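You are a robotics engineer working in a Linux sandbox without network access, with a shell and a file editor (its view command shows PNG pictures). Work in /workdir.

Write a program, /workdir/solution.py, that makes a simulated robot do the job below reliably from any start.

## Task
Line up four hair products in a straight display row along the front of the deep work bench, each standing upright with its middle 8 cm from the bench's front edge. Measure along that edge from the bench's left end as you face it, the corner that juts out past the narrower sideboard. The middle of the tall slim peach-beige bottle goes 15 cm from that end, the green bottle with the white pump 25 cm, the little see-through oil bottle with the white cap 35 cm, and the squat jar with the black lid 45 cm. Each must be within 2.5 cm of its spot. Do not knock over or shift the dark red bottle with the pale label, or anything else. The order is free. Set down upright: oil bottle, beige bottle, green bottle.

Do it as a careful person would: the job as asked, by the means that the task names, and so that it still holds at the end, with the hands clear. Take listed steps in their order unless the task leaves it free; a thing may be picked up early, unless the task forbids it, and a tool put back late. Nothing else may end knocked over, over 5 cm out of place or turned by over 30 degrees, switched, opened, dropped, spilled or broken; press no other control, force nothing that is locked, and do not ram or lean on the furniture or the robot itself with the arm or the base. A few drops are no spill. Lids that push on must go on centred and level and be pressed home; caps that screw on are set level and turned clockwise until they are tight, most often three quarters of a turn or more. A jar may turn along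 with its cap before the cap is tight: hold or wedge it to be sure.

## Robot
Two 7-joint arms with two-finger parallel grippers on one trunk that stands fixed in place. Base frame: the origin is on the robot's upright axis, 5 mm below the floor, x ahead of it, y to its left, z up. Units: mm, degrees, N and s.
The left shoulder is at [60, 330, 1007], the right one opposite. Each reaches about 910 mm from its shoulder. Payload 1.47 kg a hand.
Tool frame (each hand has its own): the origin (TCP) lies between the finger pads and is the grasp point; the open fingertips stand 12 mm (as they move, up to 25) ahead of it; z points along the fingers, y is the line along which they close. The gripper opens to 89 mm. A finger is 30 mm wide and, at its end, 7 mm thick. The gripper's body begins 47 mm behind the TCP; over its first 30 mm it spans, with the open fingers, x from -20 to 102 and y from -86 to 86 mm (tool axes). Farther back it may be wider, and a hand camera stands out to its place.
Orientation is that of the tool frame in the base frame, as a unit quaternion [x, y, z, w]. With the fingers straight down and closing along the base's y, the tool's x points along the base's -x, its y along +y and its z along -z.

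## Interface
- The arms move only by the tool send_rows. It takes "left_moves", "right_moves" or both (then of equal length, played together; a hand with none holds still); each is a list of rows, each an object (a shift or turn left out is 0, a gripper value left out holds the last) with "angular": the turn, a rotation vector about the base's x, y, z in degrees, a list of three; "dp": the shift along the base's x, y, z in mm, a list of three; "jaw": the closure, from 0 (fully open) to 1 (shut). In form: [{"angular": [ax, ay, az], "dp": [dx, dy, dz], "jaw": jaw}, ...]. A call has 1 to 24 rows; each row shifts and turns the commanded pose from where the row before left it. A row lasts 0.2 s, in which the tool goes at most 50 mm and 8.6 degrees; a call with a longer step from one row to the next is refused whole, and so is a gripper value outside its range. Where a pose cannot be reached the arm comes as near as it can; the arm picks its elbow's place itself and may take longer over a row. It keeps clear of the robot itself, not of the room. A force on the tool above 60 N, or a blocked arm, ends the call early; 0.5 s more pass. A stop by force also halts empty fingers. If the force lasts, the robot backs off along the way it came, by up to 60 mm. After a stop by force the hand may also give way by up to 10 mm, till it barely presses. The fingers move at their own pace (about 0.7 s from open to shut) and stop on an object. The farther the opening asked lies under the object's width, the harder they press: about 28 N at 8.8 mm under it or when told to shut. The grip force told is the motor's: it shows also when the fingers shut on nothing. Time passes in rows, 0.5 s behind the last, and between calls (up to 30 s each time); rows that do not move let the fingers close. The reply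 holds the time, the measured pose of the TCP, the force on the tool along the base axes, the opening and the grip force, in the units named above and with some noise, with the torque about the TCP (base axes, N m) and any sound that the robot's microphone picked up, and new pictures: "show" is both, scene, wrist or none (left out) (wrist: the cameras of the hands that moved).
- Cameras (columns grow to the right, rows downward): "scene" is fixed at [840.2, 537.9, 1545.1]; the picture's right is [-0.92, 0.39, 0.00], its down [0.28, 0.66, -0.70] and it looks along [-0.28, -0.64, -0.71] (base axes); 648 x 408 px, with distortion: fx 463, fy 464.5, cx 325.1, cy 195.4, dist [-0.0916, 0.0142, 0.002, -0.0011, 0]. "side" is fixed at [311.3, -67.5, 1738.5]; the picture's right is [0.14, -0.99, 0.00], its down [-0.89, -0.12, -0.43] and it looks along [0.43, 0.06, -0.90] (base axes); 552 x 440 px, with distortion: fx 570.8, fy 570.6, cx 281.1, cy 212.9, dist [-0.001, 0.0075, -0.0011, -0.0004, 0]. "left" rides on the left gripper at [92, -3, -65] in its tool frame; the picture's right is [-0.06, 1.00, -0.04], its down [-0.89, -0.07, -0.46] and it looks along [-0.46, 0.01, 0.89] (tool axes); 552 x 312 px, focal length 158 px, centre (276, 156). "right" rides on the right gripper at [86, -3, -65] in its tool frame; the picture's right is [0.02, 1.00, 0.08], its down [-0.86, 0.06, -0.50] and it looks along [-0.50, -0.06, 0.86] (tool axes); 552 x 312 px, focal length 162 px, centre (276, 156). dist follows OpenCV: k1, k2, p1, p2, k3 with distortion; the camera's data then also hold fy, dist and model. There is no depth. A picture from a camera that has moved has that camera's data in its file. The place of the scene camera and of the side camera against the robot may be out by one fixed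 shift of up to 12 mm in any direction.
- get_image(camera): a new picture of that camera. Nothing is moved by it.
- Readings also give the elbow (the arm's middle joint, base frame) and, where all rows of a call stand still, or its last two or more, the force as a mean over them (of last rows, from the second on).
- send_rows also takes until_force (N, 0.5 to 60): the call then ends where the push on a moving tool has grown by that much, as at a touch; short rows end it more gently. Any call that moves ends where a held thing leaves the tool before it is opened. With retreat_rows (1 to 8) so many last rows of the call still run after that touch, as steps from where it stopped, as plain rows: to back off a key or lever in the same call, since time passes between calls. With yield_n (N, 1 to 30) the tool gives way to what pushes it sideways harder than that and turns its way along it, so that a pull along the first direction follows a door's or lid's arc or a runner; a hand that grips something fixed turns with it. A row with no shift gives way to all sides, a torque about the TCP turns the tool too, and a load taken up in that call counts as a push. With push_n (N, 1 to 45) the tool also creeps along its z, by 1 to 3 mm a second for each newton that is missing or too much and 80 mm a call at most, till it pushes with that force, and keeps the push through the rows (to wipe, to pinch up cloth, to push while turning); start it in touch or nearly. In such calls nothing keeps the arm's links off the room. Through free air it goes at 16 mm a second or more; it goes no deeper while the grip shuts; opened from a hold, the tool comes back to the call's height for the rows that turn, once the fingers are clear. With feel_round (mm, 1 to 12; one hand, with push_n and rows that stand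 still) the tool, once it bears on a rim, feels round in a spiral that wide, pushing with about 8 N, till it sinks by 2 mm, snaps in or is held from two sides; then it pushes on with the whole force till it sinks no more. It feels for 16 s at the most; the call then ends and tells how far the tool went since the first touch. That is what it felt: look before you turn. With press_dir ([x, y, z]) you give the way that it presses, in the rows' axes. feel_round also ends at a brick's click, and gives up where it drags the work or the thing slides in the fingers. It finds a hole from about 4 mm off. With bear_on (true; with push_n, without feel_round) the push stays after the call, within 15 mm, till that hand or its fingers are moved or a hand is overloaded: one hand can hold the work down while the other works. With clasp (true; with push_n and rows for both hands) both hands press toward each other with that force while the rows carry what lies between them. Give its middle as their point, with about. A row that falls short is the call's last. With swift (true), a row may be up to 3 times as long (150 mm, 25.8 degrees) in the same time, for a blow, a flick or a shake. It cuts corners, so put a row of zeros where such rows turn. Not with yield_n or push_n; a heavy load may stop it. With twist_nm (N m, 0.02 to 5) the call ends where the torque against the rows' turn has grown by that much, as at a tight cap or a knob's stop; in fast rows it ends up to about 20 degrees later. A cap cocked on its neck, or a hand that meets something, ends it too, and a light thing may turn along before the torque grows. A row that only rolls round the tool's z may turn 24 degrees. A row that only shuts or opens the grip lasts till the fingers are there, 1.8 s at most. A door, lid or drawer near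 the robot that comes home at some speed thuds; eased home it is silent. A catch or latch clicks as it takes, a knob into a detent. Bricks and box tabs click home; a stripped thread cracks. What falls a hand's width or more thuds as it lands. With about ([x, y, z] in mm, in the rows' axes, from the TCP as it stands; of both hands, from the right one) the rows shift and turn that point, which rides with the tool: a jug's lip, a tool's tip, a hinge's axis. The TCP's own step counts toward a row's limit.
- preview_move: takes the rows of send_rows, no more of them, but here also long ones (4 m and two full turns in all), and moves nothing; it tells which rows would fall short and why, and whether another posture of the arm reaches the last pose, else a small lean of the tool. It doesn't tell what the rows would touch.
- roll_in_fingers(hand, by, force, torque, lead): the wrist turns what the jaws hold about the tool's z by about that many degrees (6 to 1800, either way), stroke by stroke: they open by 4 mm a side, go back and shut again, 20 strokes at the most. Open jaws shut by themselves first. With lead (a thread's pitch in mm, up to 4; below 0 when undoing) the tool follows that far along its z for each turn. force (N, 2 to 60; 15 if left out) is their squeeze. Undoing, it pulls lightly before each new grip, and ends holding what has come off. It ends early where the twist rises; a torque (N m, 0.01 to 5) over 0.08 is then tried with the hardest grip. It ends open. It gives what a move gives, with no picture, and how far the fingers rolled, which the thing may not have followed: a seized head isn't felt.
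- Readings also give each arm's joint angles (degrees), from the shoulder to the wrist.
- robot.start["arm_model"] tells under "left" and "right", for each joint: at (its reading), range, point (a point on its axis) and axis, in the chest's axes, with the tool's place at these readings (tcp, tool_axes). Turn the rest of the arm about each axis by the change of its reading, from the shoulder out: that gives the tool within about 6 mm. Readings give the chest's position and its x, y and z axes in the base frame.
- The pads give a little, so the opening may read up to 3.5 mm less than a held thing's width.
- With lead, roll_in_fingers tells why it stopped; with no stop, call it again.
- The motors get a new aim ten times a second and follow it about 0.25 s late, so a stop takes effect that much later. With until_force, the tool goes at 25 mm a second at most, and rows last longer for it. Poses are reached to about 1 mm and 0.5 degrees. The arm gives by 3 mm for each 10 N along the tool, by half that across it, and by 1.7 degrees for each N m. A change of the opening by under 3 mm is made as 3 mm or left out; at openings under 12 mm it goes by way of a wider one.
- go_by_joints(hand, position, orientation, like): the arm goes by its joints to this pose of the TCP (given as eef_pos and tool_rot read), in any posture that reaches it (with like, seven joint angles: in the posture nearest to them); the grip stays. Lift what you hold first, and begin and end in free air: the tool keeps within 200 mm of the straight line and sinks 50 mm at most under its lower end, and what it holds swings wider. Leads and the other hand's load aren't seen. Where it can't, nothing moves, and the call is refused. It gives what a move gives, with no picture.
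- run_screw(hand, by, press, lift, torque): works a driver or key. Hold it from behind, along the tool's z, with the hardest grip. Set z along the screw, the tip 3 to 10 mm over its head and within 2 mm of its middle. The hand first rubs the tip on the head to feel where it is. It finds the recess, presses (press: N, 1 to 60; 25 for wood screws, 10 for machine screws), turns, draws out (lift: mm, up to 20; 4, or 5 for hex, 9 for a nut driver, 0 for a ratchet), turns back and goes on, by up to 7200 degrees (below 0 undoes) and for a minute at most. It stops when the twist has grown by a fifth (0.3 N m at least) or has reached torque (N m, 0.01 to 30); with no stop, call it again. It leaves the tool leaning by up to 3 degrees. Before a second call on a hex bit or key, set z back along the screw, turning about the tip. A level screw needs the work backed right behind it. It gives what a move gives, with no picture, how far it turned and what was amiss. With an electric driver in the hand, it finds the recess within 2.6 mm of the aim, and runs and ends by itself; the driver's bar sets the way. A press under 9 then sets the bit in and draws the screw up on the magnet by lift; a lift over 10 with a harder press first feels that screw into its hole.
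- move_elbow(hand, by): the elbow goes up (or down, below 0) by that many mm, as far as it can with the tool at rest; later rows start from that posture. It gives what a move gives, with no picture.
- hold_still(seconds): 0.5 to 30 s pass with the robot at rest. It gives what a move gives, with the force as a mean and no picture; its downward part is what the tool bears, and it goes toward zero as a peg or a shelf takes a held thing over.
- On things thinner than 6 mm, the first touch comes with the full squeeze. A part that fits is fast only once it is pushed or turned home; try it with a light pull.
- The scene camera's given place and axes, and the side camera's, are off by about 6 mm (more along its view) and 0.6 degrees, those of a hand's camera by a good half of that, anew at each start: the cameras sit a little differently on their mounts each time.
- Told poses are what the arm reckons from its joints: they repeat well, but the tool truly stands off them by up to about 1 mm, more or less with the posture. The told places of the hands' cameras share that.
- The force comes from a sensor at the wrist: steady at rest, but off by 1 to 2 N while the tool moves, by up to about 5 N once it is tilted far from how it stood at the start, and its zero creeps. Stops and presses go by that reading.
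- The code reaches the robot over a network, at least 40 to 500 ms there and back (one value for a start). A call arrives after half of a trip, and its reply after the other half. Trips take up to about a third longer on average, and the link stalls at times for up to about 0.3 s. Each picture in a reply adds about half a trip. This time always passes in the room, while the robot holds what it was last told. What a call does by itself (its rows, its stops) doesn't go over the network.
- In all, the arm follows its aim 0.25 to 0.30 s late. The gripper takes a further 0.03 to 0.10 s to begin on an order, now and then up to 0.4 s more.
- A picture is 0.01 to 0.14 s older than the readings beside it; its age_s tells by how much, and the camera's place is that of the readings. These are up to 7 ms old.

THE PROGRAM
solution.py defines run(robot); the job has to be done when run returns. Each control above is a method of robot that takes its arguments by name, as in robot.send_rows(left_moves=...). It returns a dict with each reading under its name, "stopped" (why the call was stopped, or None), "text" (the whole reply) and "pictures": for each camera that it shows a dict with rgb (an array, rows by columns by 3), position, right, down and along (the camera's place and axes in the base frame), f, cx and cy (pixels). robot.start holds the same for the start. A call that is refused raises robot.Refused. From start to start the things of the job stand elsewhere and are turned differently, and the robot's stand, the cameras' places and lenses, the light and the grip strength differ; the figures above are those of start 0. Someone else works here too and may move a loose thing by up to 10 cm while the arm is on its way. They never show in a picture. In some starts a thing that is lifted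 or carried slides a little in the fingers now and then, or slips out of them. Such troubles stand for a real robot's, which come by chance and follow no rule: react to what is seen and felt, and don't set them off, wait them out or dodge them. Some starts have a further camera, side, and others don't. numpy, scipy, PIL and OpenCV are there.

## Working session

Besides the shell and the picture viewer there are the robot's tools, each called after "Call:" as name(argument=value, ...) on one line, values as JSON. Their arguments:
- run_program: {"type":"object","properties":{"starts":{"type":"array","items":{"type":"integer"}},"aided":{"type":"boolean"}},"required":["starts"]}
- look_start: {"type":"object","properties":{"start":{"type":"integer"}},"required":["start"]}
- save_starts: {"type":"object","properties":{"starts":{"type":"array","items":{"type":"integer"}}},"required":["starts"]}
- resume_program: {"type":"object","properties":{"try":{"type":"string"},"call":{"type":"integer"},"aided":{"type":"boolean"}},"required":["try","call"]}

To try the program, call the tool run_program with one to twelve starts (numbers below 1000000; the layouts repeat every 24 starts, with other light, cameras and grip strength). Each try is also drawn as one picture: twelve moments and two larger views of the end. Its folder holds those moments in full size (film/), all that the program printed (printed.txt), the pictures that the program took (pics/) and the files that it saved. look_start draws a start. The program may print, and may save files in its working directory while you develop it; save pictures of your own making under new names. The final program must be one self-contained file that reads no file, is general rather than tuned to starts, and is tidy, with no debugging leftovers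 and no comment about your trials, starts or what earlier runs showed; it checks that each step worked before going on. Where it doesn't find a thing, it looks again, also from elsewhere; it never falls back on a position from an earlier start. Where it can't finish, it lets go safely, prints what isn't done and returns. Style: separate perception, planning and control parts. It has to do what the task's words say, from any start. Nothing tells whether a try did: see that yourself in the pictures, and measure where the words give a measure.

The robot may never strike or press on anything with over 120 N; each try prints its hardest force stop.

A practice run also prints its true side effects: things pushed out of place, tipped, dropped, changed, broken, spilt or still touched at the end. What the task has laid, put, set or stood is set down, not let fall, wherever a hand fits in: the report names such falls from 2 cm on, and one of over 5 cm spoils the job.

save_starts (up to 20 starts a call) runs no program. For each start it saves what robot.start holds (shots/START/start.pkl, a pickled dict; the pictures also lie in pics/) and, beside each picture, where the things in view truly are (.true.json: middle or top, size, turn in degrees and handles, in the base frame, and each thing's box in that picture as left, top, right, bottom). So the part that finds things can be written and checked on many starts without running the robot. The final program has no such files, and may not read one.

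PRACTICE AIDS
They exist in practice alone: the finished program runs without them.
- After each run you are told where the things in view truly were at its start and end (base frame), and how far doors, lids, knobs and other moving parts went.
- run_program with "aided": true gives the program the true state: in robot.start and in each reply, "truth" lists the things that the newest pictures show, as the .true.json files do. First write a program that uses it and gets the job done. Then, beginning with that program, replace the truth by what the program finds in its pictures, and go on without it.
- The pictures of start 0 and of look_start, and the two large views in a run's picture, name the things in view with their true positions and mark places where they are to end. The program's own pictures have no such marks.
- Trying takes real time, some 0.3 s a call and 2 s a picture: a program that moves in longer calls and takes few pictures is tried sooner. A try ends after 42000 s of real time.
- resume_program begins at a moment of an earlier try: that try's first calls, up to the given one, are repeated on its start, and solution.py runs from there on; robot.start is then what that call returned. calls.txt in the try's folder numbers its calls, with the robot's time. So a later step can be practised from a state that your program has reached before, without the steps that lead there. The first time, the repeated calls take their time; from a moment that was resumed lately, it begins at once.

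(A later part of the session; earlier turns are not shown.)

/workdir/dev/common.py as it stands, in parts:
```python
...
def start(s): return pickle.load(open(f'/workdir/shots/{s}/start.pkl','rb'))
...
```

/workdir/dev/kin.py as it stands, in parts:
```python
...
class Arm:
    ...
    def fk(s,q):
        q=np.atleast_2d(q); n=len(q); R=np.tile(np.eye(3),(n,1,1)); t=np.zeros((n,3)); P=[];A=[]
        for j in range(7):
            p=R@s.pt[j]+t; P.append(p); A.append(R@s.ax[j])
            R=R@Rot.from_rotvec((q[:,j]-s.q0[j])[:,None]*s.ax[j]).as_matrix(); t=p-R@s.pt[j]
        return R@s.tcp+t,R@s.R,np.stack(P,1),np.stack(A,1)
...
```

Call:
run_program(starts=[97,107,96], aided=true)

```text
start 97: the program ran to its end; ended at 138 s after 97 calls; force stops 0; side effects: none; picture: runs/009_start97/film.png
truly, at the start (base frame, mm): pomade jar middle [763.0, 70.0, 835.0], turned 0.0 degrees; work bench top top [960.0, -321.0, 805.0], turned 0.0 degrees; hair oil bottle middle [693.0, -154.0, 853.0], turned 126.0 degrees; leave-in milk bottle middle [681.0, 153.0, 895.0], turned 170.0 degrees; argan serum bottle middle [772.0, 173.0, 894.0], turned -12.0 degrees; colour rinse bottle middle [632.0, -299.0, 879.0], turned -125.0 degrees; leave-in milk bottle cap middle [681.0, 153.0, 971.0], turned 170.0 degrees; argan serum pump middle [770.0, 167.0, 1003.0], slid to -0.0 (shut 0.0, open 13.0); colour rinse bottle cap middle [632.0, -299.0, 946.0], turned -125.0 degrees; hair oil bottle cap middle [693.0, -154.0, 896.0], turned 126.0 degrees; pomade jar lid middle [763.0, 70.0, 861.0], turned 0.0 degrees
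truly, at the end (base frame, mm): pomade jar middle [640.0, -80.0, 835.0], turned -30.0 degrees; work bench top top [960.0, -321.0, 805.0], turned 0.0 degrees; hair oil bottle middle [641.0, 20.0, 853.0], turned -174.0 degrees; leave-in milk bottle middle [641.0, 220.0, 895.0], turned 170.0 degrees; argan serum bottle middle [641.0, 119.0, 894.0], turned -23.0 degrees; colour rinse bottle middle [632.0, -299.0, 879.0], turned -125.0 degrees; leave-in milk bottle cap middle [641.0, 220.0, 971.0], turned 170.0 degrees; colour rinse bottle cap middle [632.0, -299.0, 946.0], turned -125.0 degrees; argan serum pump middle [638.0, 113.0, 1003.0], slid to -0.0 (shut 0.0, open 13.0)
truly, parts that move: argan serum pump slides from 0 (shut) to 13 (open) mm: -0 at the start, -0 to -0 on the way, -0 at the end; bench first drawer slides from 0 (shut) to 370 (open) mm: 0 at the start, 0 to 0 on the way, 0 at the end
beige r p40 40>40 c0.2 l15 1s
jar r p45 30>0 c1.3 l15 1s
oil b r p75 -20>40 c3.1 l15 1s
green r p30 50>40 c2.1 l15 1s

start 107: the program ran to its end; ended at 134 s after 95 calls; force stops 0; side effects: none; picture: runs/009_start107/film.png
truly, at the start (base frame, mm): pomade jar middle [536.0, -579.0, 851.0], turned -47.0 degrees; work bench top top [388.0, -991.0, 821.0], turned -47.0 degrees; hair oil bottle middle [348.0, -703.0, 869.0], turned 170.0 degrees; leave-in milk bottle middle [519.0, -453.0, 911.0], turned -142.0 degrees; argan serum bottle middle [693.0, -480.0, 910.0], turned 75.0 degrees; colour rinse bottle middle [250.0, -725.0, 895.0], turned -173.0 degrees; leave-in milk bottle cap middle [519.0, -453.0, 987.0], turned -142.0 degrees; colour rinse bottle cap middle [250.0, -725.0, 962.0], turned -173.0 degrees; hair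 oil bottle cap middle [348.0, -703.0, 912.0], turned 170.0 degrees; pomade jar lid middle [536.0, -579.0, 877.0], turned -47.0 degrees; argan serum pump middle [699.0, -482.0, 1019.0], slid to -0.0 (shut 0.0, open 13.0)
truly, at the end (base frame, mm): pomade jar middle [346.0, -593.0, 851.0], turned -46.0 degrees; work bench top top [388.0, -991.0, 821.0], turned -47.0 degrees; hair oil bottle middle [418.0, -525.0, 869.0], turned -180.0 degrees; leave-in milk bottle middle [565.0, -388.0, 911.0], turned -132.0 degrees; argan serum bottle middle [492.0, -457.0, 910.0], turned 66.0 degrees; colour rinse bottle middle [250.0, -725.0, 895.0], turned -173.0 degrees; argan serum pump middle [498.0, -460.0, 1019.0], slid to -0.0 (shut 0.0, open 13.0); leave-in milk bottle cap middle [565.0, -388.0, 987.0], turned -132.0 degrees; hair oil bottle cap middle [418.0, -525.0, 912.0], turned -180.0 degrees
truly, parts that move: argan serum pump slides from 0 (shut) to 13 (open) mm: -0 at the start, -0 to -0 on the way, -0 at the end; wig turns from 0 (shut) to 360 (open) degrees: -0 at the start, -0 to -0 on the way, -0 at the end; bench first drawer slides from 0 (shut) to 370 (open) mm: 0 at the start, 0 to 0 on the way, 0 at the end
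beige r p50 30>40 c0.2 l15 1s
oil b r p88 10>20 c0.6 l15 1s
jar r p72 20>20 c0.9 l15 0s
green r p30 70>60 c5.0 l15 1s

start 96: the program ran to its end; ended at 176 s after 101 calls; force stops 0; side effects: none; picture: runs/009_start96/film.png
truly, at the start (base frame, mm): pomade jar middle [808.0, -1.0, 850.0], turned -3.0 degrees; work bench top top [984.0, -402.0, 820.0], turned -3.0 degrees; hair oil bottle middle [821.0, -263.0, 868.0], turned 2.0 degrees; leave-in milk bottle middle [760.0, -113.0, 910.0], turned 173.0 degrees; argan serum bottle middle [733.0, 254.0, 909.0], turned -176.0 degrees; colour rinse bottle middle [706.0, -268.0, 894.0], turned 83.0 degrees; argan serum pump middle [733.0, 260.0, 1018.0], slid to -0.0 (shut 0.0, open 13.0); colour rinse bottle cap middle [706.0, -268.0, 961.0], turned 83.0 degrees
truly, at the end (base frame, mm): pomade jar middle [678.0, -145.0, 850.0], turned -4.0 degrees; work bench top top [984.0, -402.0, 820.0], turned -3.0 degrees; hair oil bottle middle [683.0, -46.0, 868.0], turned 16.0 degrees; leave-in milk bottle middle [693.0, 154.0, 910.0], turned -165.0 degrees; argan serum bottle middle [688.0, 55.0, 909.0], turned -156.0 degrees; colour rinse bottle middle [706.0, -268.0, 894.0], turned 83.0 degrees; colour rinse bottle cap middle [706.0, -268.0, 961.0], turned 83.0 degrees; leave-in milk bottle cap middle [693.0, 154.0, 986.0], turned -165.0 degrees
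truly, parts that move: argan serum pump slides from 0 (shut) to 13 (open) mm: -0 at the start, -0 to -0 on the way, -0 at the end; wig turns from 0 (shut) to 360 (open) degrees: -0 at the start, -0 to -0 on the way, -0 at the end
beige r p40 20>40 c0.6 l15 3s
jar r p35 20>20 c0.5 l15 2s
oil b r p62 40>60 c16.2 l15 2s
green l p30 -20>0 c14.7 l15 1s
```

Call:
run_program(starts=[98,99,100,101,102,103,104,105,106,108,109], aided=true)

```text
start 98: the program ran to its end; ended at 175 s after 104 calls; force stops 0; side effects: leave in tipped; picture: runs/010_start98/film.png
truly, at the start (base frame, mm): pomade jar middle [764.0, -63.0, 854.0], turned -6.0 degrees; work bench top top [923.0, -472.0, 824.0], turned -6.0 degrees; hair oil bottle middle [646.0, -467.0, 872.0], turned 126.0 degrees; leave-in milk bottle middle [660.0, 28.0, 914.0], turned -4.0 degrees; argan serum bottle middle [803.0, 199.0, 913.0], turned -172.0 degrees; colour rinse bottle middle [656.0, -278.0, 898.0], turned -8.0 degrees; colour rinse bottle cap middle [656.0, -278.0, 964.0], turned -8.0 degrees; leave-in milk bottle cap middle [660.0, 28.0, 989.0], turned -4.0 degrees; hair oil bottle cap middle [646.0, -467.0, 914.0], turned 126.0 degrees; pomade jar lid middle [764.0, -63.0, 880.0], turned -6.0 degrees; argan serum pump middle [802.0, 206.0, 1022.0], slid to -0.0 (shut 0.0, open 13.0)
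truly, at the end (base frame, mm): pomade jar middle [631.0, -200.0, 854.0], turned -45.0 degrees; work bench top top [923.0, -472.0, 824.0], turned -6.0 degrees; hair oil bottle middle [640.0, -101.0, 872.0], turned 167.0 degrees; leave-in milk bottle middle [484.0, 123.0, 30.0], turned 44.0 degrees; argan serum bottle middle [804.0, 87.0, 913.0], turned -162.0 degrees; colour rinse bottle middle [656.0, -278.0, 898.0], turned -8.0 degrees; colour rinse bottle cap middle [656.0, -278.0, 964.0], turned -8.0 degrees
truly, parts that move: argan serum pump slides from 0 (shut) to 13 (open) mm: -0 at the start, -0 to -0 on the way, -0 at the end; wig turns from 0 (shut) to 360 (open) degrees: -0 at the start, -0 to -0 on the way, -0 at the end; thirteenth roller clip jaw turns from 0 (shut) to 30 (open) degrees: -0 at the start, -0 to -0 on the way, -0 at the end; bench first drawer slides from 0 (shut) to 370 (open) mm: 0 at the start, 0 to 0 on the way, 0 at the end; tenth roller clip jaw turns from 0 (shut) to 30 (open) degrees: -0 at the start, -0 to -0 on the way, -0 at the end; fifteenth roller clip jaw turns from 0 (shut) to 30 (open) degrees: -0 at the start, -0 to -0 on the way, -0 at the end; fourth sectioning clip jaw turns from 0 (shut) to 27 (open) degrees: -0 at the start, -0 to -0 on the way, -0 at the end
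beige r p50 40>40 c0.2 l15 3s
jar r p35 20>-20 c2.9 l15 6s
oil b r p75 0>40 c1.7 l15 3s
green l p30 -10>0 c13.0 l15 1s
TOPPLED

start 99: the program ran to its end; ended at 130 s after 87 calls; force stops 0; side effects: none; picture: runs/010_start99/film.png
truly, at the start (base frame, mm): pomade jar middle [798.0, 25.0, 833.0], turned -3.0 degrees; work bench top top [977.0, -368.0, 803.0], turned -3.0 degrees; hair oil bottle middle [758.0, -302.0, 851.0], turned -1.0 degrees; leave-in milk bottle middle [681.0, 88.0, 892.0], turned -135.0 degrees; argan serum bottle middle [822.0, 118.0, 891.0], turned 169.0 degrees; colour rinse bottle middle [663.0, -287.0, 876.0], turned -127.0 degrees; colour rinse bottle cap middle [663.0, -287.0, 942.0], turned -127.0 degrees; leave-in milk bottle cap middle [681.0, 88.0, 966.0], turned -135.0 degrees; hair oil bottle cap middle [758.0, -302.0, 892.0], turned -1.0 degrees
truly, at the end (base frame, mm): pomade jar middle [675.0, -123.0, 833.0], turned -12.0 degrees; work bench top top [977.0, -368.0, 803.0], turned -3.0 degrees; hair oil bottle middle [758.0, -302.0, 851.0], turned -1.0 degrees; leave-in milk bottle middle [692.0, 176.0, 892.0], turned -135.0 degrees; argan serum bottle middle [688.0, 77.0, 891.0], turned 129.0 degrees; colour rinse bottle middle [663.0, -287.0, 876.0], turned -127.0 degrees; colour rinse bottle cap middle [663.0, -287.0, 942.0], turned -127.0 degrees; leave-in milk bottle cap middle [692.0, 176.0, 966.0], turned -135.0 degrees
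truly, parts that move: argan serum pump slides from 0 (shut) to 13 (open) mm: -0 at the start, -0 to -0 on the way, -0 at the end; wig turns from 0 (shut) to 360 (open) degrees: 0 at the start, 0 to 0 on the way, 0 at the end
beige r p40 40>40 c0.2 l15 2s
jar r p35 30>20 c0.4 l15 2s
green l p30 40>0 c5.0 l15 3s
NO PLAN

start 100: the program ran to its end; ended at 182 s after 109 calls; force stops 0; side effects: none; picture: runs/010_start100/film.png
truly, at the start (base frame, mm): pomade jar middle [763.0, 10.0, 847.0], turned -5.0 degrees; work bench top top [930.0, -395.0, 817.0], turned -5.0 degrees; hair oil bottle middle [694.0, -283.0, 865.0], turned 36.0 degrees; leave-in milk bottle middle [725.0, -133.0, 907.0], turned -137.0 degrees; argan serum bottle middle [739.0, 169.0, 906.0], turned 23.0 degrees; colour rinse bottle middle [607.0, -370.0, 891.0], turned -112.0 degrees; colour rinse bottle cap middle [607.0, -370.0, 957.0], turned -112.0 degrees; leave-in milk bottle cap middle [725.0, -133.0, 982.0], turned -137.0 degrees; argan serum pump middle [741.0, 163.0, 1015.0], slid to -0.0 (shut 0.0, open 13.0); hair oil bottle cap middle [694.0, -283.0, 907.0], turned 36.0 degrees
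truly, at the end (base frame, mm): pomade jar middle [633.0, -128.0, 847.0], turned -24.0 degrees; work bench top top [930.0, -395.0, 817.0], turned -5.0 degrees; hair oil bottle middle [641.0, -29.0, 865.0], turned 62.0 degrees; leave-in milk bottle middle [659.0, 170.0, 907.0], turned -137.0 degrees; argan serum bottle middle [651.0, 71.0, 906.0], turned 13.0 degrees; colour rinse bottle middle [607.0, -370.0, 891.0], turned -112.0 degrees; colour rinse bottle cap middle [607.0, -370.0, 957.0], turned -112.0 degrees; leave-in milk bottle cap middle [659.0, 170.0, 982.0], turned -137.0 degrees; argan serum pump middle [652.0, 65.0, 1015.0], slid to -0.0 (shut 0.0, open 13.0)
truly, parts that move: argan serum pump slides from 0 (shut) to 13 (open) mm: -0 at the start, -0 to -0 on the way, -0 at the end; bench first drawer slides from 0 (shut) to 370 (open) mm: 0 at the start, 0 to 0 on the way, 0 at the end
jar l p45 -10>-30 c0.6 l15 4s
green l p30 -10>-20 c0.3 l15 10s
beige l p30 -10>-10 c22.0 l15 4s
oil b r p75 10>30 c1.4 l15 1s

start 101: the program ran to its end; ended at 193 s after 115 calls; force stops 0; side effects: none; picture: runs/010_start101/film.png
truly, at the start (base frame, mm): pomade jar middle [769.0, 3.0, 842.0], turned -2.0 degrees; work bench top top [957.0, -393.0, 812.0], turned -2.0 degrees; hair oil bottle middle [907.0, -267.0, 860.0], turned 83.0 degrees; leave-in milk bottle middle [664.0, 14.0, 902.0], turned -5.0 degrees; argan serum bottle middle [608.0, 250.0, 901.0], turned 42.0 degrees; colour rinse bottle middle [654.0, -310.0, 886.0], turned 65.0 degrees; argan serum pump middle [612.0, 245.0, 1010.0], slid to -0.0 (shut 0.0, open 13.0); colour rinse bottle cap middle [654.0, -310.0, 952.0], turned 65.0 degrees; leave-in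 milk bottle cap middle [664.0, 14.0, 977.0], turned -5.0 degrees; pomade jar lid middle [769.0, 3.0, 868.0], turned -2.0 degrees
truly, at the end (base frame, mm): pomade jar middle [646.0, -142.0, 842.0], turned -12.0 degrees; work bench top top [957.0, -393.0, 812.0], turned -2.0 degrees; hair oil bottle middle [648.0, -42.0, 860.0], turned 84.0 degrees; leave-in milk bottle middle [656.0, 158.0, 902.0], turned 5.0 degrees; argan serum bottle middle [653.0, 57.0, 901.0], turned 52.0 degrees; colour rinse bottle middle [654.0, -310.0, 886.0], turned 65.0 degrees; colour rinse bottle cap middle [654.0, -310.0, 952.0], turned 65.0 degrees; leave-in milk bottle cap middle [656.0, 158.0, 977.0], turned 5.0 degrees
truly, parts that move: argan serum pump slides from 0 (shut) to 13 (open) mm: -0 at the start, -0 to -0 on the way, -0 at the end; wig turns from 0 (shut) to 360 (open) degrees: -0 at the start, -0 to -0 on the way, -0 at the end
beige r p50 30>40 c0.3 l15 3s
jar r p45 30>20 c0.4 l15 12s
oil b r p50 -10>-10 c25.6 l15 6s
green l p10 -10>0 c18.2 l15 4s

start 102: the program ran to its end; ended at 162 s after 107 calls; force stops 0; side effects: none; picture: runs/010_start102/film.png
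truly, at the start (base frame, mm): pomade jar middle [771.0, 12.0, 835.0], turned -5.0 degrees; work bench top top [935.0, -395.0, 805.0], turned -5.0 degrees; hair oil bottle middle [746.0, -348.0, 853.0], turned -5.0 degrees; leave-in milk bottle middle [745.0, -90.0, 895.0], turned 127.0 degrees; argan serum bottle middle [835.0, 246.0, 894.0], turned -121.0 degrees; colour rinse bottle middle [635.0, -210.0, 879.0], turned -155.0 degrees; colour rinse bottle cap middle [635.0, -210.0, 946.0], turned -155.0 degrees; leave-in milk bottle cap middle [745.0, -90.0, 971.0], turned 127.0 degrees; hair oil bottle cap middle [746.0, -348.0, 896.0], turned -5.0 degrees
truly, at the end (base frame, mm): pomade jar middle [638.0, -130.0, 835.0], turned -35.0 degrees; work bench top top [935.0, -395.0, 805.0], turned -5.0 degrees; hair oil bottle middle [646.0, -27.0, 853.0], turned 35.0 degrees; leave-in milk bottle middle [663.0, 170.0, 895.0], turned 137.0 degrees; argan serum bottle middle [654.0, 71.0, 894.0], turned -111.0 degrees; colour rinse bottle middle [635.0, -210.0, 879.0], turned -155.0 degrees; colour rinse bottle cap middle [635.0, -210.0, 946.0], turned -155.0 degrees; leave-in milk bottle cap middle [663.0, 170.0, 971.0], turned 137.0 degrees; argan serum pump middle [648.0, 73.0, 1003.0], slid to -0.0 (shut 0.0, open 13.0)
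truly, parts that move: argan serum pump slides from 0 (shut) to 13 (open) mm: -0 at the start, -0 to -0 on the way, -0 at the end; wig turns from 0 (shut) to 360 (open) degrees: -0 at the start, -0 to -0 on the way, -0 at the end
jar l p45 -20>-50 c1.0 l15 4s
beige l p40 -20>-10 c0.6 l15 11s
oil b r p62 10>50 c1.8 l15 1s
green l p30 -10>0 c12.0 l15 0s

start 103: the program ran to its end; ended at 182 s after 105 calls; force stops 0; side effects: none; picture: runs/010_start103/film.png
truly, at the start (base frame, mm): pomade jar middle [759.0, 30.0, 827.0], turned -2.0 degrees; work bench top top [944.0, -359.0, 797.0], turned -2.0 degrees; hair oil bottle middle [654.0, -345.0, 844.0], turned -139.0 degrees; leave-in milk bottle middle [673.0, 68.0, 886.0], turned 96.0 degrees; argan serum bottle middle [796.0, 269.0, 885.0], turned 5.0 degrees; colour rinse bottle middle [614.0, -279.0, 870.0], turned 5.0 degrees; colour rinse bottle cap middle [614.0, -279.0, 935.0], turned 5.0 degrees; hair oil bottle cap middle [654.0, -345.0, 886.0], turned -139.0 degrees; leave-in milk bottle cap middle [673.0, 68.0, 960.0], turned 96.0 degrees; pomade jar lid middle [759.0, 30.0, 852.0], turned -2.0 degrees; patterned tin middle [661.0, -486.0, 869.0], turned 70.0 degrees
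truly, at the end (base frame, mm): pomade jar middle [640.0, -120.0, 827.0], turned -12.0 degrees; work bench top top [944.0, -359.0, 797.0], turned -2.0 degrees; hair oil bottle middle [643.0, -20.0, 844.0], turned -168.0 degrees; leave-in milk bottle middle [650.0, 180.0, 886.0], turned 106.0 degrees; argan serum bottle middle [645.0, 79.0, 885.0], turned 25.0 degrees; colour rinse bottle middle [614.0, -279.0, 870.0], turned 5.0 degrees; colour rinse bottle cap middle [614.0, -279.0, 935.0], turned 5.0 degrees; leave-in milk bottle cap middle [650.0, 180.0, 960.0], turned 106.0 degrees
truly, parts that move: argan serum pump slides from 0 (shut) to 13 (open) mm: -0 at the start, -0 to -0 on the way, -0 at the end; seventh roller clip jaw turns from 0 (shut) to 30 (open) degrees: -0 at the start, -0 to -0 on the way, -0 at the end; fifth roller clip jaw turns from 0 (shut) to 30 (open) degrees: -0 at the start, -0 to -0 on the way, -0 at the end; bench first drawer slides from 0 (shut) to 363 (open) mm: 0 at the start, 0 to 0 on the way, 0 at the end; tenth roller clip jaw turns from 0 (shut) to 30 (open) degrees: -0 at the start, -0 to -0 on the way, -0 at the end
beige l p50 -20>-10 c0.2 l15 5s
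jar r p45 30>20 c0.4 l15 5s
green l p30 -20>0 c10.7 l15 2s
oil b r p75 60>30 c18.2 l15 1s

start 104: the program ran to its end; ended at 146 s after 100 calls; force stops 0; side effects: none; picture: runs/010_start104/film.png
truly, at the start (base frame, mm): pomade jar middle [786.0, 74.0, 845.0], turned 3.0 degrees; work bench top top [1005.0, -306.0, 815.0], turned 3.0 degrees; hair oil bottle middle [684.0, -284.0, 863.0], turned 127.0 degrees; leave-in milk bottle middle [713.0, 160.0, 905.0], turned 106.0 degrees; argan serum bottle middle [613.0, 129.0, 904.0], turned 174.0 degrees; colour rinse bottle middle [714.0, -203.0, 889.0], turned 4.0 degrees; argan serum pump middle [613.0, 135.0, 1013.0], slid to -0.0 (shut 0.0, open 13.0); colour rinse bottle cap middle [714.0, -203.0, 955.0], turned 4.0 degrees; hair oil bottle cap middle [684.0, -284.0, 905.0], turned 127.0 degrees; leave-in milk bottle cap middle [713.0, 160.0, 980.0], turned 106.0 degrees
truly, at the end (base frame, mm): pomade jar middle [675.0, -82.0, 845.0], turned -26.0 degrees; work bench top top [1005.0, -306.0, 815.0], turned 3.0 degrees; hair oil bottle middle [668.0, 17.0, 863.0], turned 168.0 degrees; leave-in milk bottle middle [657.0, 217.0, 905.0], turned 148.0 degrees; argan serum bottle middle [663.0, 117.0, 904.0], turned 165.0 degrees; colour rinse bottle middle [714.0, -203.0, 889.0], turned 4.0 degrees; leave-in milk bottle cap middle [657.0, 217.0, 980.0], turned 148.0 degrees; argan serum pump middle [664.0, 123.0, 1013.0], slid to -0.0 (shut 0.0, open 13.0)
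truly, parts that move: argan serum pump slides from 0 (shut) to 13 (open) mm: -0 at the start, -0 to -0 on the way, -0 at the end
beige l p40 -80>-40 c4.9 l15 2s
jar r p45 40>20 c2.5 l15 1s
oil b r p62 20>60 c6.1 l15 1s
green r p30 40>30 c0.8 l15 0s

start 105: the program ran to its end; ended at 173 s after 103 calls; force stops 0; side effects: leave in tipped; argan oil tipped; argan oil was dropped, not set down; picture: runs/010_start105/film.png
truly, at the start (base frame, mm): pomade jar middle [755.0, -47.0, 852.0], turned -4.0 degrees; work bench top top [925.0, -451.0, 822.0], turned -4.0 degrees; hair oil bottle middle [759.0, -321.0, 870.0], turned 147.0 degrees; leave-in milk bottle middle [624.0, 12.0, 912.0], turned 146.0 degrees; argan serum bottle middle [816.0, 212.0, 911.0], turned -92.0 degrees; colour rinse bottle middle [656.0, -296.0, 896.0], turned 179.0 degrees; colour rinse bottle cap middle [656.0, -296.0, 962.0], turned 179.0 degrees; leave-in milk bottle cap middle [624.0, 12.0, 987.0], turned 146.0 degrees; hair oil bottle cap middle [759.0, -321.0, 912.0], turned 147.0 degrees; patterned tin middle [600.0, -502.0, 894.0], turned 129.0 degrees; pomade jar lid middle [755.0, -47.0, 878.0], turned -4.0 degrees
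truly, at the end (base frame, mm): pomade jar middle [624.0, -189.0, 852.0], turned -4.0 degrees; work bench top top [925.0, -451.0, 822.0], turned -4.0 degrees; hair oil bottle middle [629.0, -89.0, 870.0], turned 157.0 degrees; leave-in milk bottle middle [43.0, 331.0, 28.0], turned -102.0 degrees; argan serum bottle middle [409.0, 312.0, 1083.0], turned -93.0 degrees; colour rinse bottle middle [656.0, -296.0, 896.0], turned 179.0 degrees; argan serum pump middle [435.0, 320.0, 1189.0], slid to -0.0 (shut 0.0, open 13.0); colour rinse bottle cap middle [656.0, -296.0, 962.0], turned 179.0 degrees
truly, parts that move: argan serum pump slides from 0 (shut) to 13 (open) mm: -0 at the start, -0 to -0 on the way, -0 at the end; wig turns from 0 (shut) to 360 (open) degrees: -0 at the start, -0 to -0 on the way, -0 at the end; fourth sectioning clip jaw turns from 0 (shut) to 27 (open) degrees: -0 at the start, -0 to -0 on the way, -0 at the end
beige r p50 40>40 c0.3 l15 3s
jar r p35 20>20 c0.5 l15 4s
oil b r p75 30>40 c3.8 l15 3s
green l p30 -10>0 c13.9 l15 2s
TOPPLED

start 106: the program ran to its end; ended at 151 s after 87 calls; force stops 0; side effects: leave in tipped; picture: runs/010_start106/film.png
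truly, at the start (base frame, mm): pomade jar middle [768.0, -75.0, 843.0], turned -7.0 degrees; work bench top top [919.0, -486.0, 813.0], turned -7.0 degrees; hair oil bottle middle [633.0, -413.0, 861.0], turned 54.0 degrees; leave-in milk bottle middle [680.0, -18.0, 903.0], turned -14.0 degrees; argan serum bottle middle [861.0, 158.0, 902.0], turned -90.0 degrees; colour rinse bottle middle [557.0, -423.0, 887.0], turned 4.0 degrees; colour rinse bottle cap middle [557.0, -423.0, 953.0], turned 4.0 degrees; leave-in milk bottle cap middle [680.0, -18.0, 978.0], turned -14.0 degrees; hair oil bottle cap middle [633.0, -413.0, 903.0], turned 54.0 degrees
truly, at the end (base frame, mm): pomade jar middle [631.0, -209.0, 843.0], turned -17.0 degrees; work bench top top [919.0, -486.0, 813.0], turned -7.0 degrees; hair oil bottle middle [633.0, -413.0, 861.0], turned 54.0 degrees; leave-in milk bottle middle [376.0, 209.0, 19.0], turned 134.0 degrees; argan serum bottle middle [806.0, 79.0, 902.0], turned -82.0 degrees; colour rinse bottle middle [557.0, -423.0, 887.0], turned 4.0 degrees; colour rinse bottle cap middle [557.0, -423.0, 953.0], turned 4.0 degrees; hair oil bottle cap middle [633.0, -413.0, 903.0], turned 54.0 degrees
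truly, parts that move: argan serum pump slides from 0 (shut) to 13 (open) mm: -0 at the start, -0 to -0 on the way, -0 at the end; bench first drawer slides from 0 (shut) to 370 (open) mm: 0 at the start, 0 to 0 on the way, 0 at the end
beige r p50 30>40 c0.2 l15 3s
jar r p35 30>20 c0.4 l15 8s
green l p30 -10>0 c13.7 l15 6s
the left hand did not arrive (out of reach)
TOPPLED

start 108: the program ran to its end; ended at 153 s after 104 calls; force stops 0; side effects: none; picture: runs/010_start108/film.png
truly, at the start (base frame, mm): pomade jar middle [621.0, -433.0, 834.0], turned -40.0 degrees; work bench top top [526.0, -854.0, 805.0], turned -40.0 degrees; hair oil bottle middle [469.0, -636.0, 852.0], turned -18.0 degrees; leave-in milk bottle middle [534.0, -497.0, 893.0], turned -132.0 degrees; argan serum bottle middle [714.0, -249.0, 892.0], turned 72.0 degrees; colour rinse bottle middle [367.0, -518.0, 878.0], turned -76.0 degrees; colour rinse bottle cap middle [367.0, -518.0, 943.0], turned -76.0 degrees; leave-in milk bottle cap middle [534.0, -497.0, 968.0], turned -132.0 degrees; hair oil bottle cap middle [469.0, -636.0, 894.0], turned -18.0 degrees; left nape hair section middle [488.0, -796.0, 1072.0], its own corners [[469.0, -815.0, 1181.0], [513.0, -790.0, 1181.0], [510.0, -782.0, 962.0], [467.0, -810.0, 961.0]], 8% lying open; centre crown hair section middle [467.0, -817.0, 1103.0], its own corners [[481.0, -857.0, 1222.0], [509.0, -824.0, 1222.0], [477.0, -797.0, 972.0], [450.0, -830.0, 972.0]], 19% lying open; left crown hair section middle [542.0, -789.0, 1103.0], its own corners [[516.0, -821.0, 1222.0], [558.0, -827.0, 1222.0], [564.0, -786.0, 971.0], [521.0, -780.0, 971.0]], 20% lying open; left back hair section middle [545.0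, -786.0, 1072.0], its own corners [[519.0, -789.0, 1181.0], [569.0, -797.0, 1181.0], [570.0, -790.0, 961.0], [520.0, -782.0, 962.0]], 8% lying open; patterned tin middle [250.0, -682.0, 877.0], turned -117.0 degrees; right nape hair section middle [450.0, -842.0, 1072.0], its own corners [[448.0, -868.0, 1181.0], [465.0, -820.0, 1181.0], [460.0, -818.0, 961.0], [440.0, -865.0, 962.0]], 7% lying open; right crown hair section middle [452.0, -896.0, 1103.0], its own corners [[493.0, -906.0, 1222.0], [479.0, -865.0, 1222.0], [439.0, -877.0, 972.0], [453.0, -918.0, 971.0]], 20% lying open
truly, at the end (base frame, mm): pomade jar middle [439.0, -469.0, 834.0], turned -30.0 degrees; work bench top top [526.0, -854.0, 805.0], turned -40.0 degrees; hair oil bottle middle [504.0, -393.0, 852.0], turned -7.0 degrees; leave-in milk bottle middle [626.0, -246.0, 893.0], turned -153.0 degrees; argan serum bottle middle [563.0, -324.0, 892.0], turned 72.0 degrees; colour rinse bottle middle [367.0, -518.0, 878.0], turned -76.0 degrees; argan serum pump middle [569.0, -326.0, 1000.0], slid to -0.0 (shut 0.0, open 13.0); colour rinse bottle cap middle [367.0, -518.0, 943.0], turned -76.0 degrees; leave-in milk bottle cap middle [626.0, -246.0, 968.0], turned -153.0 degrees; hair oil bottle cap middle [504.0, -393.0, 894.0], turned -7.0 degrees; pomade jar lid middle [439.0, -469.0, 860.0], turned -30.0 degrees
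truly, parts that move: wig turns from 0 (shut) to 360 (open) degrees: -0 at the start, -0 to -0 on the way, -0 at the end; argan serum pump slides from 0 (shut) to 13 (open) mm: -0 at the start, -0 to -0 on the way, -0 at the end
green r p30 50>50 c1.6 l15 5s
beige r p30 10>-10 c24.6 l15 5s
jar r p88 30>40 c9.8 l15 1s
oil b r p62 10>20 c5.0 l15 1s

start 109: the program ran to its end; ended at 161 s after 95 calls; force stops 0; side effects: none; picture: runs/010_start109/film.png
truly, at the start (base frame, mm): pomade jar middle [600.0, -461.0, 854.0], turned -39.0 degrees; work bench top top [510.0, -890.0, 824.0], turned -39.0 degrees; hair oil bottle middle [376.0, -661.0, 872.0], turned 70.0 degrees; leave-in milk bottle middle [700.0, -369.0, 914.0], turned 73.0 degrees; argan serum bottle middle [759.0, -268.0, 913.0], turned -8.0 degrees; colour rinse bottle middle [322.0, -602.0, 898.0], turned -31.0 degrees; colour rinse bottle cap middle [322.0, -602.0, 964.0], turned -31.0 degrees; hair oil bottle cap middle [376.0, -661.0, 914.0], turned 70.0 degrees; pomade jar lid middle [600.0, -461.0, 880.0], turned -39.0 degrees; leave-in milk bottle cap middle [700.0, -369.0, 989.0], turned 73.0 degrees; small hair roller middle [560.0, -638.0, 846.0], turned 50.0 degrees; left nape hair section middle [471.0, -832.0, 1096.0], its own corners [[452.0, -852.0, 1207.0], [496.0, -825.0, 1207.0], [493.0, -817.0, 983.0], [450.0, -846.0, 983.0]], 8% lying open; patterned tin middle [244.0, -782.0, 892.0], turned -125.0 degrees; centre crown hair section middle [450.0, -854.0, 1127.0], its own corners [[464.0, -894.0, 1248.0], [492.0, -860.0, 1248.0], [460.0, -833.0, 993.0], [432.0, -867.0, 993.0]], 19% lying open; medium hair roller middle [609.0, -608.0, 850.0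], turned -113.0 degrees; left crown hair section middle [526.0, -824.0, 1126.0], its own corners [[499.0, -857.0, 1248.0], [543.0, -863.0, 1248.0], [549.0, -821.0, 993.0], [506.0, -816.0, 993.0]], 20% lying open
truly, at the end (base frame, mm): pomade jar middle [413.0, -502.0, 854.0], turned -39.0 degrees; work bench top top [510.0, -890.0, 824.0], turned -39.0 degrees; hair oil bottle middle [476.0, -425.0, 872.0], turned 79.0 degrees; leave-in milk bottle middle [601.0, -268.0, 914.0], turned 73.0 degrees; argan serum bottle middle [539.0, -346.0, 913.0], turned -38.0 degrees; colour rinse bottle middle [322.0, -602.0, 898.0], turned -31.0 degrees; argan serum pump middle [535.0, -351.0, 1022.0], slid to -0.0 (shut 0.0, open 13.0); leave-in milk bottle cap middle [601.0, -268.0, 989.0], turned 73.0 degrees; hair oil bottle cap middle [476.0, -425.0, 914.0], turned 79.0 degrees; colour rinse bottle cap middle [322.0, -602.0, 964.0], turned -31.0 degrees; pomade jar lid middle [413.0, -502.0, 880.0], turned -39.0 degrees
truly, parts that move: argan serum pump slides from 0 (shut) to 13 (open) mm: -0 at the start, -0 to -0 on the way, -0 at the end; bench first drawer slides from 0 (shut) to 370 (open) mm: 0 at the start, 0 to 0 on the way, 0 at the end
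beige r p50 40>40 c0.3 l15 2s
jar r p88 20>20 c0.4 l15 2s
oil b r p88 30>40 c7.4 l15 1s
green r p30 90>60 c5.9 l15 1s
```

```bash
df -h /workdir | tail -1; du -sh /workdir/runs/009_start96
```

```text
/dev/vda        252G  2.1G   80G   3% /
30M	/workdir/runs/009_start96
```

```bash
cd /workdir/dev; cat > calls.py <<'E'
import sys
from common import *
P,C=pickle.load(open(f'../runs/{sys.argv[1]}/log.pkl','rb')); key=sys.argv[2]; h=sys.argv[3]
N={'green':'argan serum bottle','beige':'leave-in milk bottle','oil':'hair oil bottle','jar':'pomade jar'}
for i,(tag,name,stop,r,T,txt) in enumerate(C):
    if key in tag and name!='get_image':
        t=T[N[key]]; b=T[N['beige']]
        print(i,tag[:7],str(stop)[:40] if stop else '',np.round(r[h+'_eef_pos']),r[h+'_finger_gap'],r[h+'_force'],np.round(r[h+'_joint angles']).astype(int),t['centre'],t['tilt'],'b',b['tilt'])
E
python3 calls.py 010_start98 green left; python3 calls.py 010_start105 green left
```

```text
86 over gr  [740. 217. 984.] 84.7 [0.5, -0.1, 0.3] [ 155  -28 -138  117   21  -20  -36] [803.0, 199.0, 913.0] 0 b 0
88 near gr  [798. 200. 950.] 84.7 [-0.1, 0.1, -0.4] [ 168  -39 -149  101   23  -18  -40] [803.0, 199.0, 913.0] 0 b 0
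90 close g  [798. 200. 950.] 58.5 [0.1, 0.2, -0.2] [ 168  -39 -149  101   23  -18  -40] [803.0, 199.0, 913.0] 0 b 0
91 carry g  [798. 201. 964.] 58.5 [0.4, -0.2, -2.8] [ 169  -37 -150  101   24  -16  -40] [803.0, 200.0, 927.0] 0 b 0
92 carry g  [832. 122. 967.] 58.1 [-0.4, 0.4, 2.0] [ 176  -74  -96   50   67  -48 -134] [833.0, 122.0, 918.0] 2 b 0
93 carry g  [831. 120. 967.] 58.1 [0.3, 1.5, 0.5] [ 176  -74  -96   50   67  -48 -134] [833.0, 120.0, 918.0] 2 b 0
94 carry g  [812.  91. 964.] 58.1 [0.4, 0.0, -3.0] [ 176  -74  -96   58   60  -51 -123] [813.0, 90.0, 915.0] 2 b 0
96 lower g stopped in row 8 (left hand): the force  [802.  87. 965.] 58.1 [1.1, -0.1, 1.1] [ 174  -74  -96   62   59  -53 -121] [803.0, 86.0, 916.0] 1 b 3
97 open gr  [802.  86. 965.] 75.1 [1.0, 0.2, 3.2] [ 175  -74  -96   61   59  -53 -121] [805.0, 86.0, 913.0] 0 b 3
98 open gr  [587.   8. 982.] 75.1 [0.3, 0.3, 0.0] [175 -63 -96 106  54 -84 -78] [804.0, 87.0, 913.0] 0 b 90
99 open gr  [587.   7. 982.] 75.1 [0.5, 0.0, 0.2] [175 -63 -96 106  54 -84 -78] [804.0, 87.0, 913.0] 0 b 90
101 left gr  [ 537.   11. 1100.] 75.1 [0.2, -0.1, 0.2] [172 -40 -92 104  78 -78 -83] [804.0, 87.0, 913.0] 0 b 90
102 left gr  [ 400.  330. 1269.] 75.1 [0.3, 0.1, 0.2] [  99  -54  -29   97  124  -87 -153] [804.0, 87.0, 913.0] 0 b 90
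85 over gr  [753. 228. 982.] 84.8 [-0.6, 0.2, 0.2] [ 161  -28 -147  115   14  -19  -28] [816.0, 212.0, 911.0] 0 b 0
87 near gr  [811. 212. 949.] 84.8 [-0.4, 0.4, 0.4] [ 172  -40 -156   99   17  -17  -31] [816.0, 212.0, 911.0] 0 b 0
89 close g  [811. 213. 950.] 58.0 [-0.3, 0.9, 2.6] [ 172  -40 -156   99   17  -17  -31] [816.0, 211.0, 911.0] 0 b 0
90 carry g  [811. 213. 961.] 58.0 [-0.4, 0.2, -2.9] [ 172  -38 -157   99   18  -15  -31] [816.0, 211.0, 922.0] 0 b 0
91 carry g  [820. 110. 963.] 58.0 [-0.4, 0.2, -3.1] [ 175  -75  -95   56   59  -52 -124] [825.0, 110.0, 924.0] 0 b 0
92 carry g  [820. 109. 964.] 58.0 [-0.6, 0.2, -3.1] [ 176  -75  -95   55   59  -52 -124] [826.0, 109.0, 925.0] 0 b 0
93 carry g  [808.  95. 964.] 58.0 [-0.5, 0.3, -3.0] [ 175  -75  -95   60   56  -54 -119] [814.0, 94.0, 925.0] 0 b 0
95 lower g stopped in row 13 (left hand): the force [793.  88. 962.] 58.0 [-0.2, -0.1, -1.9] [ 174  -75  -95   65   55  -57 -116] [798.0, 88.0, 922.0] 1 b 4
96 open gr  [793.  88. 963.] 75.6 [-0.2, 0.5, 3.3] [ 174  -75  -95   65   54  -57 -115] [797.0, 87.0, 912.0] 2 b 4
97 open gr  [573.  16. 980.] 75.6 [-0.4, 0.2, -3.0] [175 -59 -99 110  56 -85 -73] [532.0, 7.0, 920.0] 27 b 90
98 open gr  [573.  16. 980.] 75.6 [0.2, 0.4, -3.0] [174 -60 -99 110  56 -85 -74] [556.0, 15.0, 921.0] 15 b 90
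100 left gr  [ 522.   18. 1098.] 75.6 [0.1, 0.4, -3.2] [172 -36 -94 107  80 -78 -78] [504.0, 16.0, 1038.0] 16 b 90
101 left gr  [ 401.  330. 1269.] 75.6 [0.3, 0.2, -2.9] [  99  -54  -29   97  124  -87 -153] [402.0, 314.0, 1217.0] 12 b 90
```

View /workdir/runs/010_start105/film.png

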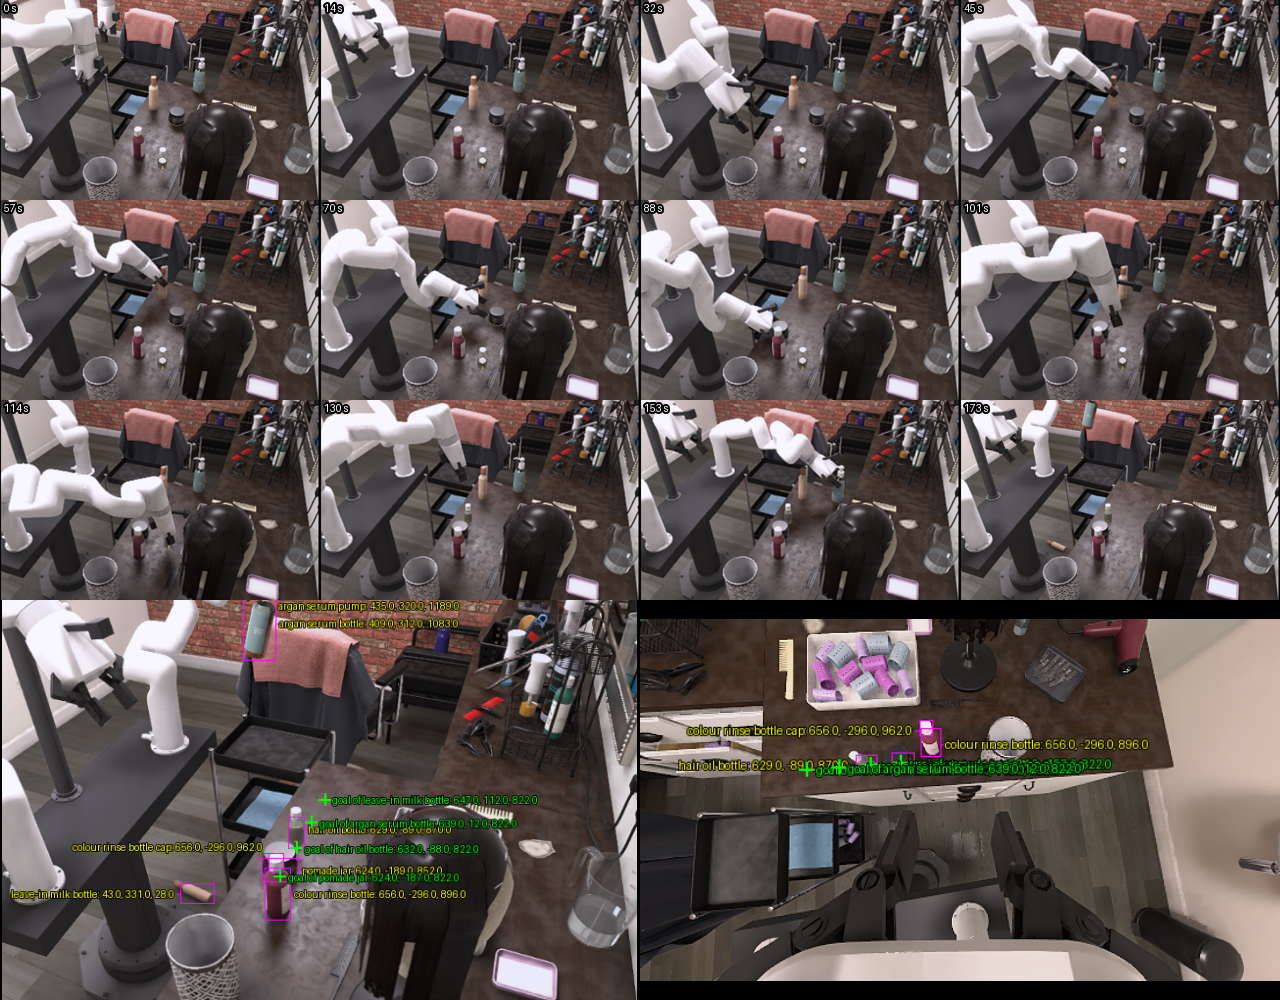

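```bash
cd /workdir/dev; cat > post.py <<'E'
import sys
from common import *
from kin import Arm
st=start(1)
def swivel(a,r,h):
    q=np.radians(r[h+'_joint angles']); t,R,P,A=a.fk(q); S,E,W=P[0,0],P[0,3],P[0,5]
    d=(W-S)/np.linalg.norm(W-S); up=np.array([0,0,1.])-d*d[2]; up/=np.linalg.norm(up); out=np.cross(up,d)*(1 if h=='left' else -1)
    return np.degrees(np.arctan2((E-S)@out,(E-S)@up)),np.linalg.norm(W-S)
for d,h in (('010_start105','right'),('009_start107','right'),('010_start102','left')):
    P,C=pickle.load(open(f'../runs/{d}/log.pkl','rb')); a=Arm(st,h); print(d)
    for tag,c,r,p,T in P:
        if c==h and tag[:4] in('rest','surv','over','held'): print('  ',tag[:9].ljust(9),np.round(r[h+'_joint angles']).astype(int),np.round(swivel(a,r,h)))
E
python3 post.py
python3 -c "
from common import *
N={'green':'argan serum bottle','beige':'leave-in milk bottle','oil':'hair oil bottle','jar':'pomade jar'}
for d in sorted(glob.glob('../runs/009*')+glob.glob('../runs/010*')):
    P,C=pickle.load(open(d+'/log.pkl','rb')); o=d[-8:]
    for tag,name,stop,r,T,txt in C:
        if tag[:5] in('close','carry'):
            k=tag.split()[1]; t=T[N[k]]; h=min(('left','right'),key=lambda h:np.linalg.norm(np.subtract(r[h+'_eef_pos'],t['centre'])))
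            dz=r[h+'_eef_pos'][2]-t['centre'][2]
            if tag[:5]=='close': z0=dz; o+=f' | {k} {r[h+\"_finger_gap\"]} {r[h+\"_gripper_force\"]}'
            elif abs(dz-z0)>2 or t['tilt']>1: o+=f' ({dz-z0:.0f},{t[\"tilt\"]})'
    print(o)
"
```

```text
010_start105
   rest      [ 42 -52 -14 122 -37  76  38] [ 39. 425.]
   survey    [ 54 -24 -33 128 -39  36  38] [ 17. 398.]
   survey    [ 54 -22 -58 120 -32  32  19] [ 23. 432.]
   over beig [ 85 -14 -52 122 -16  27   5] [ 13. 423.]
   held beig [ 75  38 -44  95  55  22 -35] [-26. 527.]
   over jar  [100  15 -77 118  29   5 -13] [-16. 440.]
   held jar  [  1  22  13 142   2 -38  -7] [  5. 333.]
   over oil  [ 150  -41 -126   54  -29   83  -14] [ 38. 625.]
   held oil  [ 155  -36 -124  101  -36   47    9] [ 30. 504.]
009_start107
   rest      [-13 -51   9 124   4  64   5] [-24. 413.]
   survey    [-35 -12  42 117 -20  36  42] [-10. 442.]
   survey    [-33 -32  15 137  -5  34  19] [-12. 355.]
   survey    [-38 -58  -4 148  -8  55   7] [  9. 304.]
   survey    [-46 -38 -27 138 -14  39  -5] [ 24. 352.]
   over beig [-17 -48   3 152   0  36   3] [ -4. 283.]
   held beig [-10  -9   3 150   1  -1   0] [ -1. 293.]
   over oil  [-26  -4 -26 100  -1  82 -15] [  2. 507.]
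   held oil  [-15  -8 -14 138  -2  48   0] [  2. 351.]
   over jar  [-14 -11 -12 113  -3  60   2] [  3. 460.]
   held jar  [-30 -17 -15 158   2  22 -20] [  5. 253.]
   over gree [ 27 -10 -57 120  63  43 -95] [  9. 430.]
   held gree [  25  -30  -45  152   95   13 -128] [ 23. 282.]
010_start102
   rest      [ 30 -57 -21 127  -8  61 -14] [ 55. 402.]
   survey    [ 27  -9 -22 122  -8  24   5] [  4. 422.]
   survey    [ 34   9 -11 101 -11  29  18] [ -2. 504.]
   over jar  [ 46  14 -23 103  15  20 -12] [ -6. 499.]
   held jar  [ 17  43  26  98  21   0 -46] [ 18. 515.]
   over beig [ 28  15   5 102 -25  14  28] [  1. 501.]
   held beig [ 33  18 -26 129 -36 -18  36] [ -8. 393.]
   over gree [ 42  12 -37 109  84  11 -82] [ -8. 477.]
   held gree [ 90  48 -65 106 134   0 -84] [-42. 485.]
start107 | beige 41.5 25.2 | oil 35.7 26.8 | jar 74.5 27.6 | green 58.3 26.9
_start96 | beige 41.7 24.5 (16,0) (16,0) (17,1) (16,0) | jar 74.8 27.8 | oil 35.6 28.5 | green 58.0 27.3
_start97 | beige 40.8 24.8 | jar 75.6 27.3 | oil 35.6 27.2 | green 58.1 27.9
start100 | jar 74.4 27.5 | green 58.4 27.2 | beige 41.6 25.5 | oil 36.0 26.0
start101 | beige 42.0 24.9 | jar 75.6 27.6 | oil 35.7 26.9 | green 58.8 26.7
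start102 | jar 74.3 27.6 | beige 41.6 24.6 | oil 35.3 26.7 | green 58.3 26.6
start103 | beige 40.3 26.1 | jar 74.3 27.1 | green 56.9 27.4 | oil 34.4 25.9
start104 | beige 41.7 20.9 (16,0) (17,0) (17,0) (16,0) | jar 74.5 24.1 (14,0) (14,0) (13,0) (14,0) | oil 34.9 23.7 | green 58.5 23.1
start105 | beige 41.2 27.3 | jar 74.5 27.2 | oil 36.1 28.1 | green 58.0 26.9
start106 | beige 41.3 27.3 | jar 75.6 27.5 | green 58.3 26.4 (10,0) (10,1) (11,1) (10,1)
start108 | green 57.2 27.2 | beige 40.0 23.7 | jar 74.4 27.1 | oil 34.4 26.8
start109 | beige 41.2 19.0 | jar 74.5 20.6 | oil 35.2 19.8 | green 58.5 20.5
_start98 | beige 41.5 23.3 | jar 74.5 25.6 | oil 34.7 24.7 | green 58.5 24.7 (12,2) (12,2) (12,2)
_start99 | beige 40.5 23.4 | jar 74.5 27.3 | green 57.1 26.9
```

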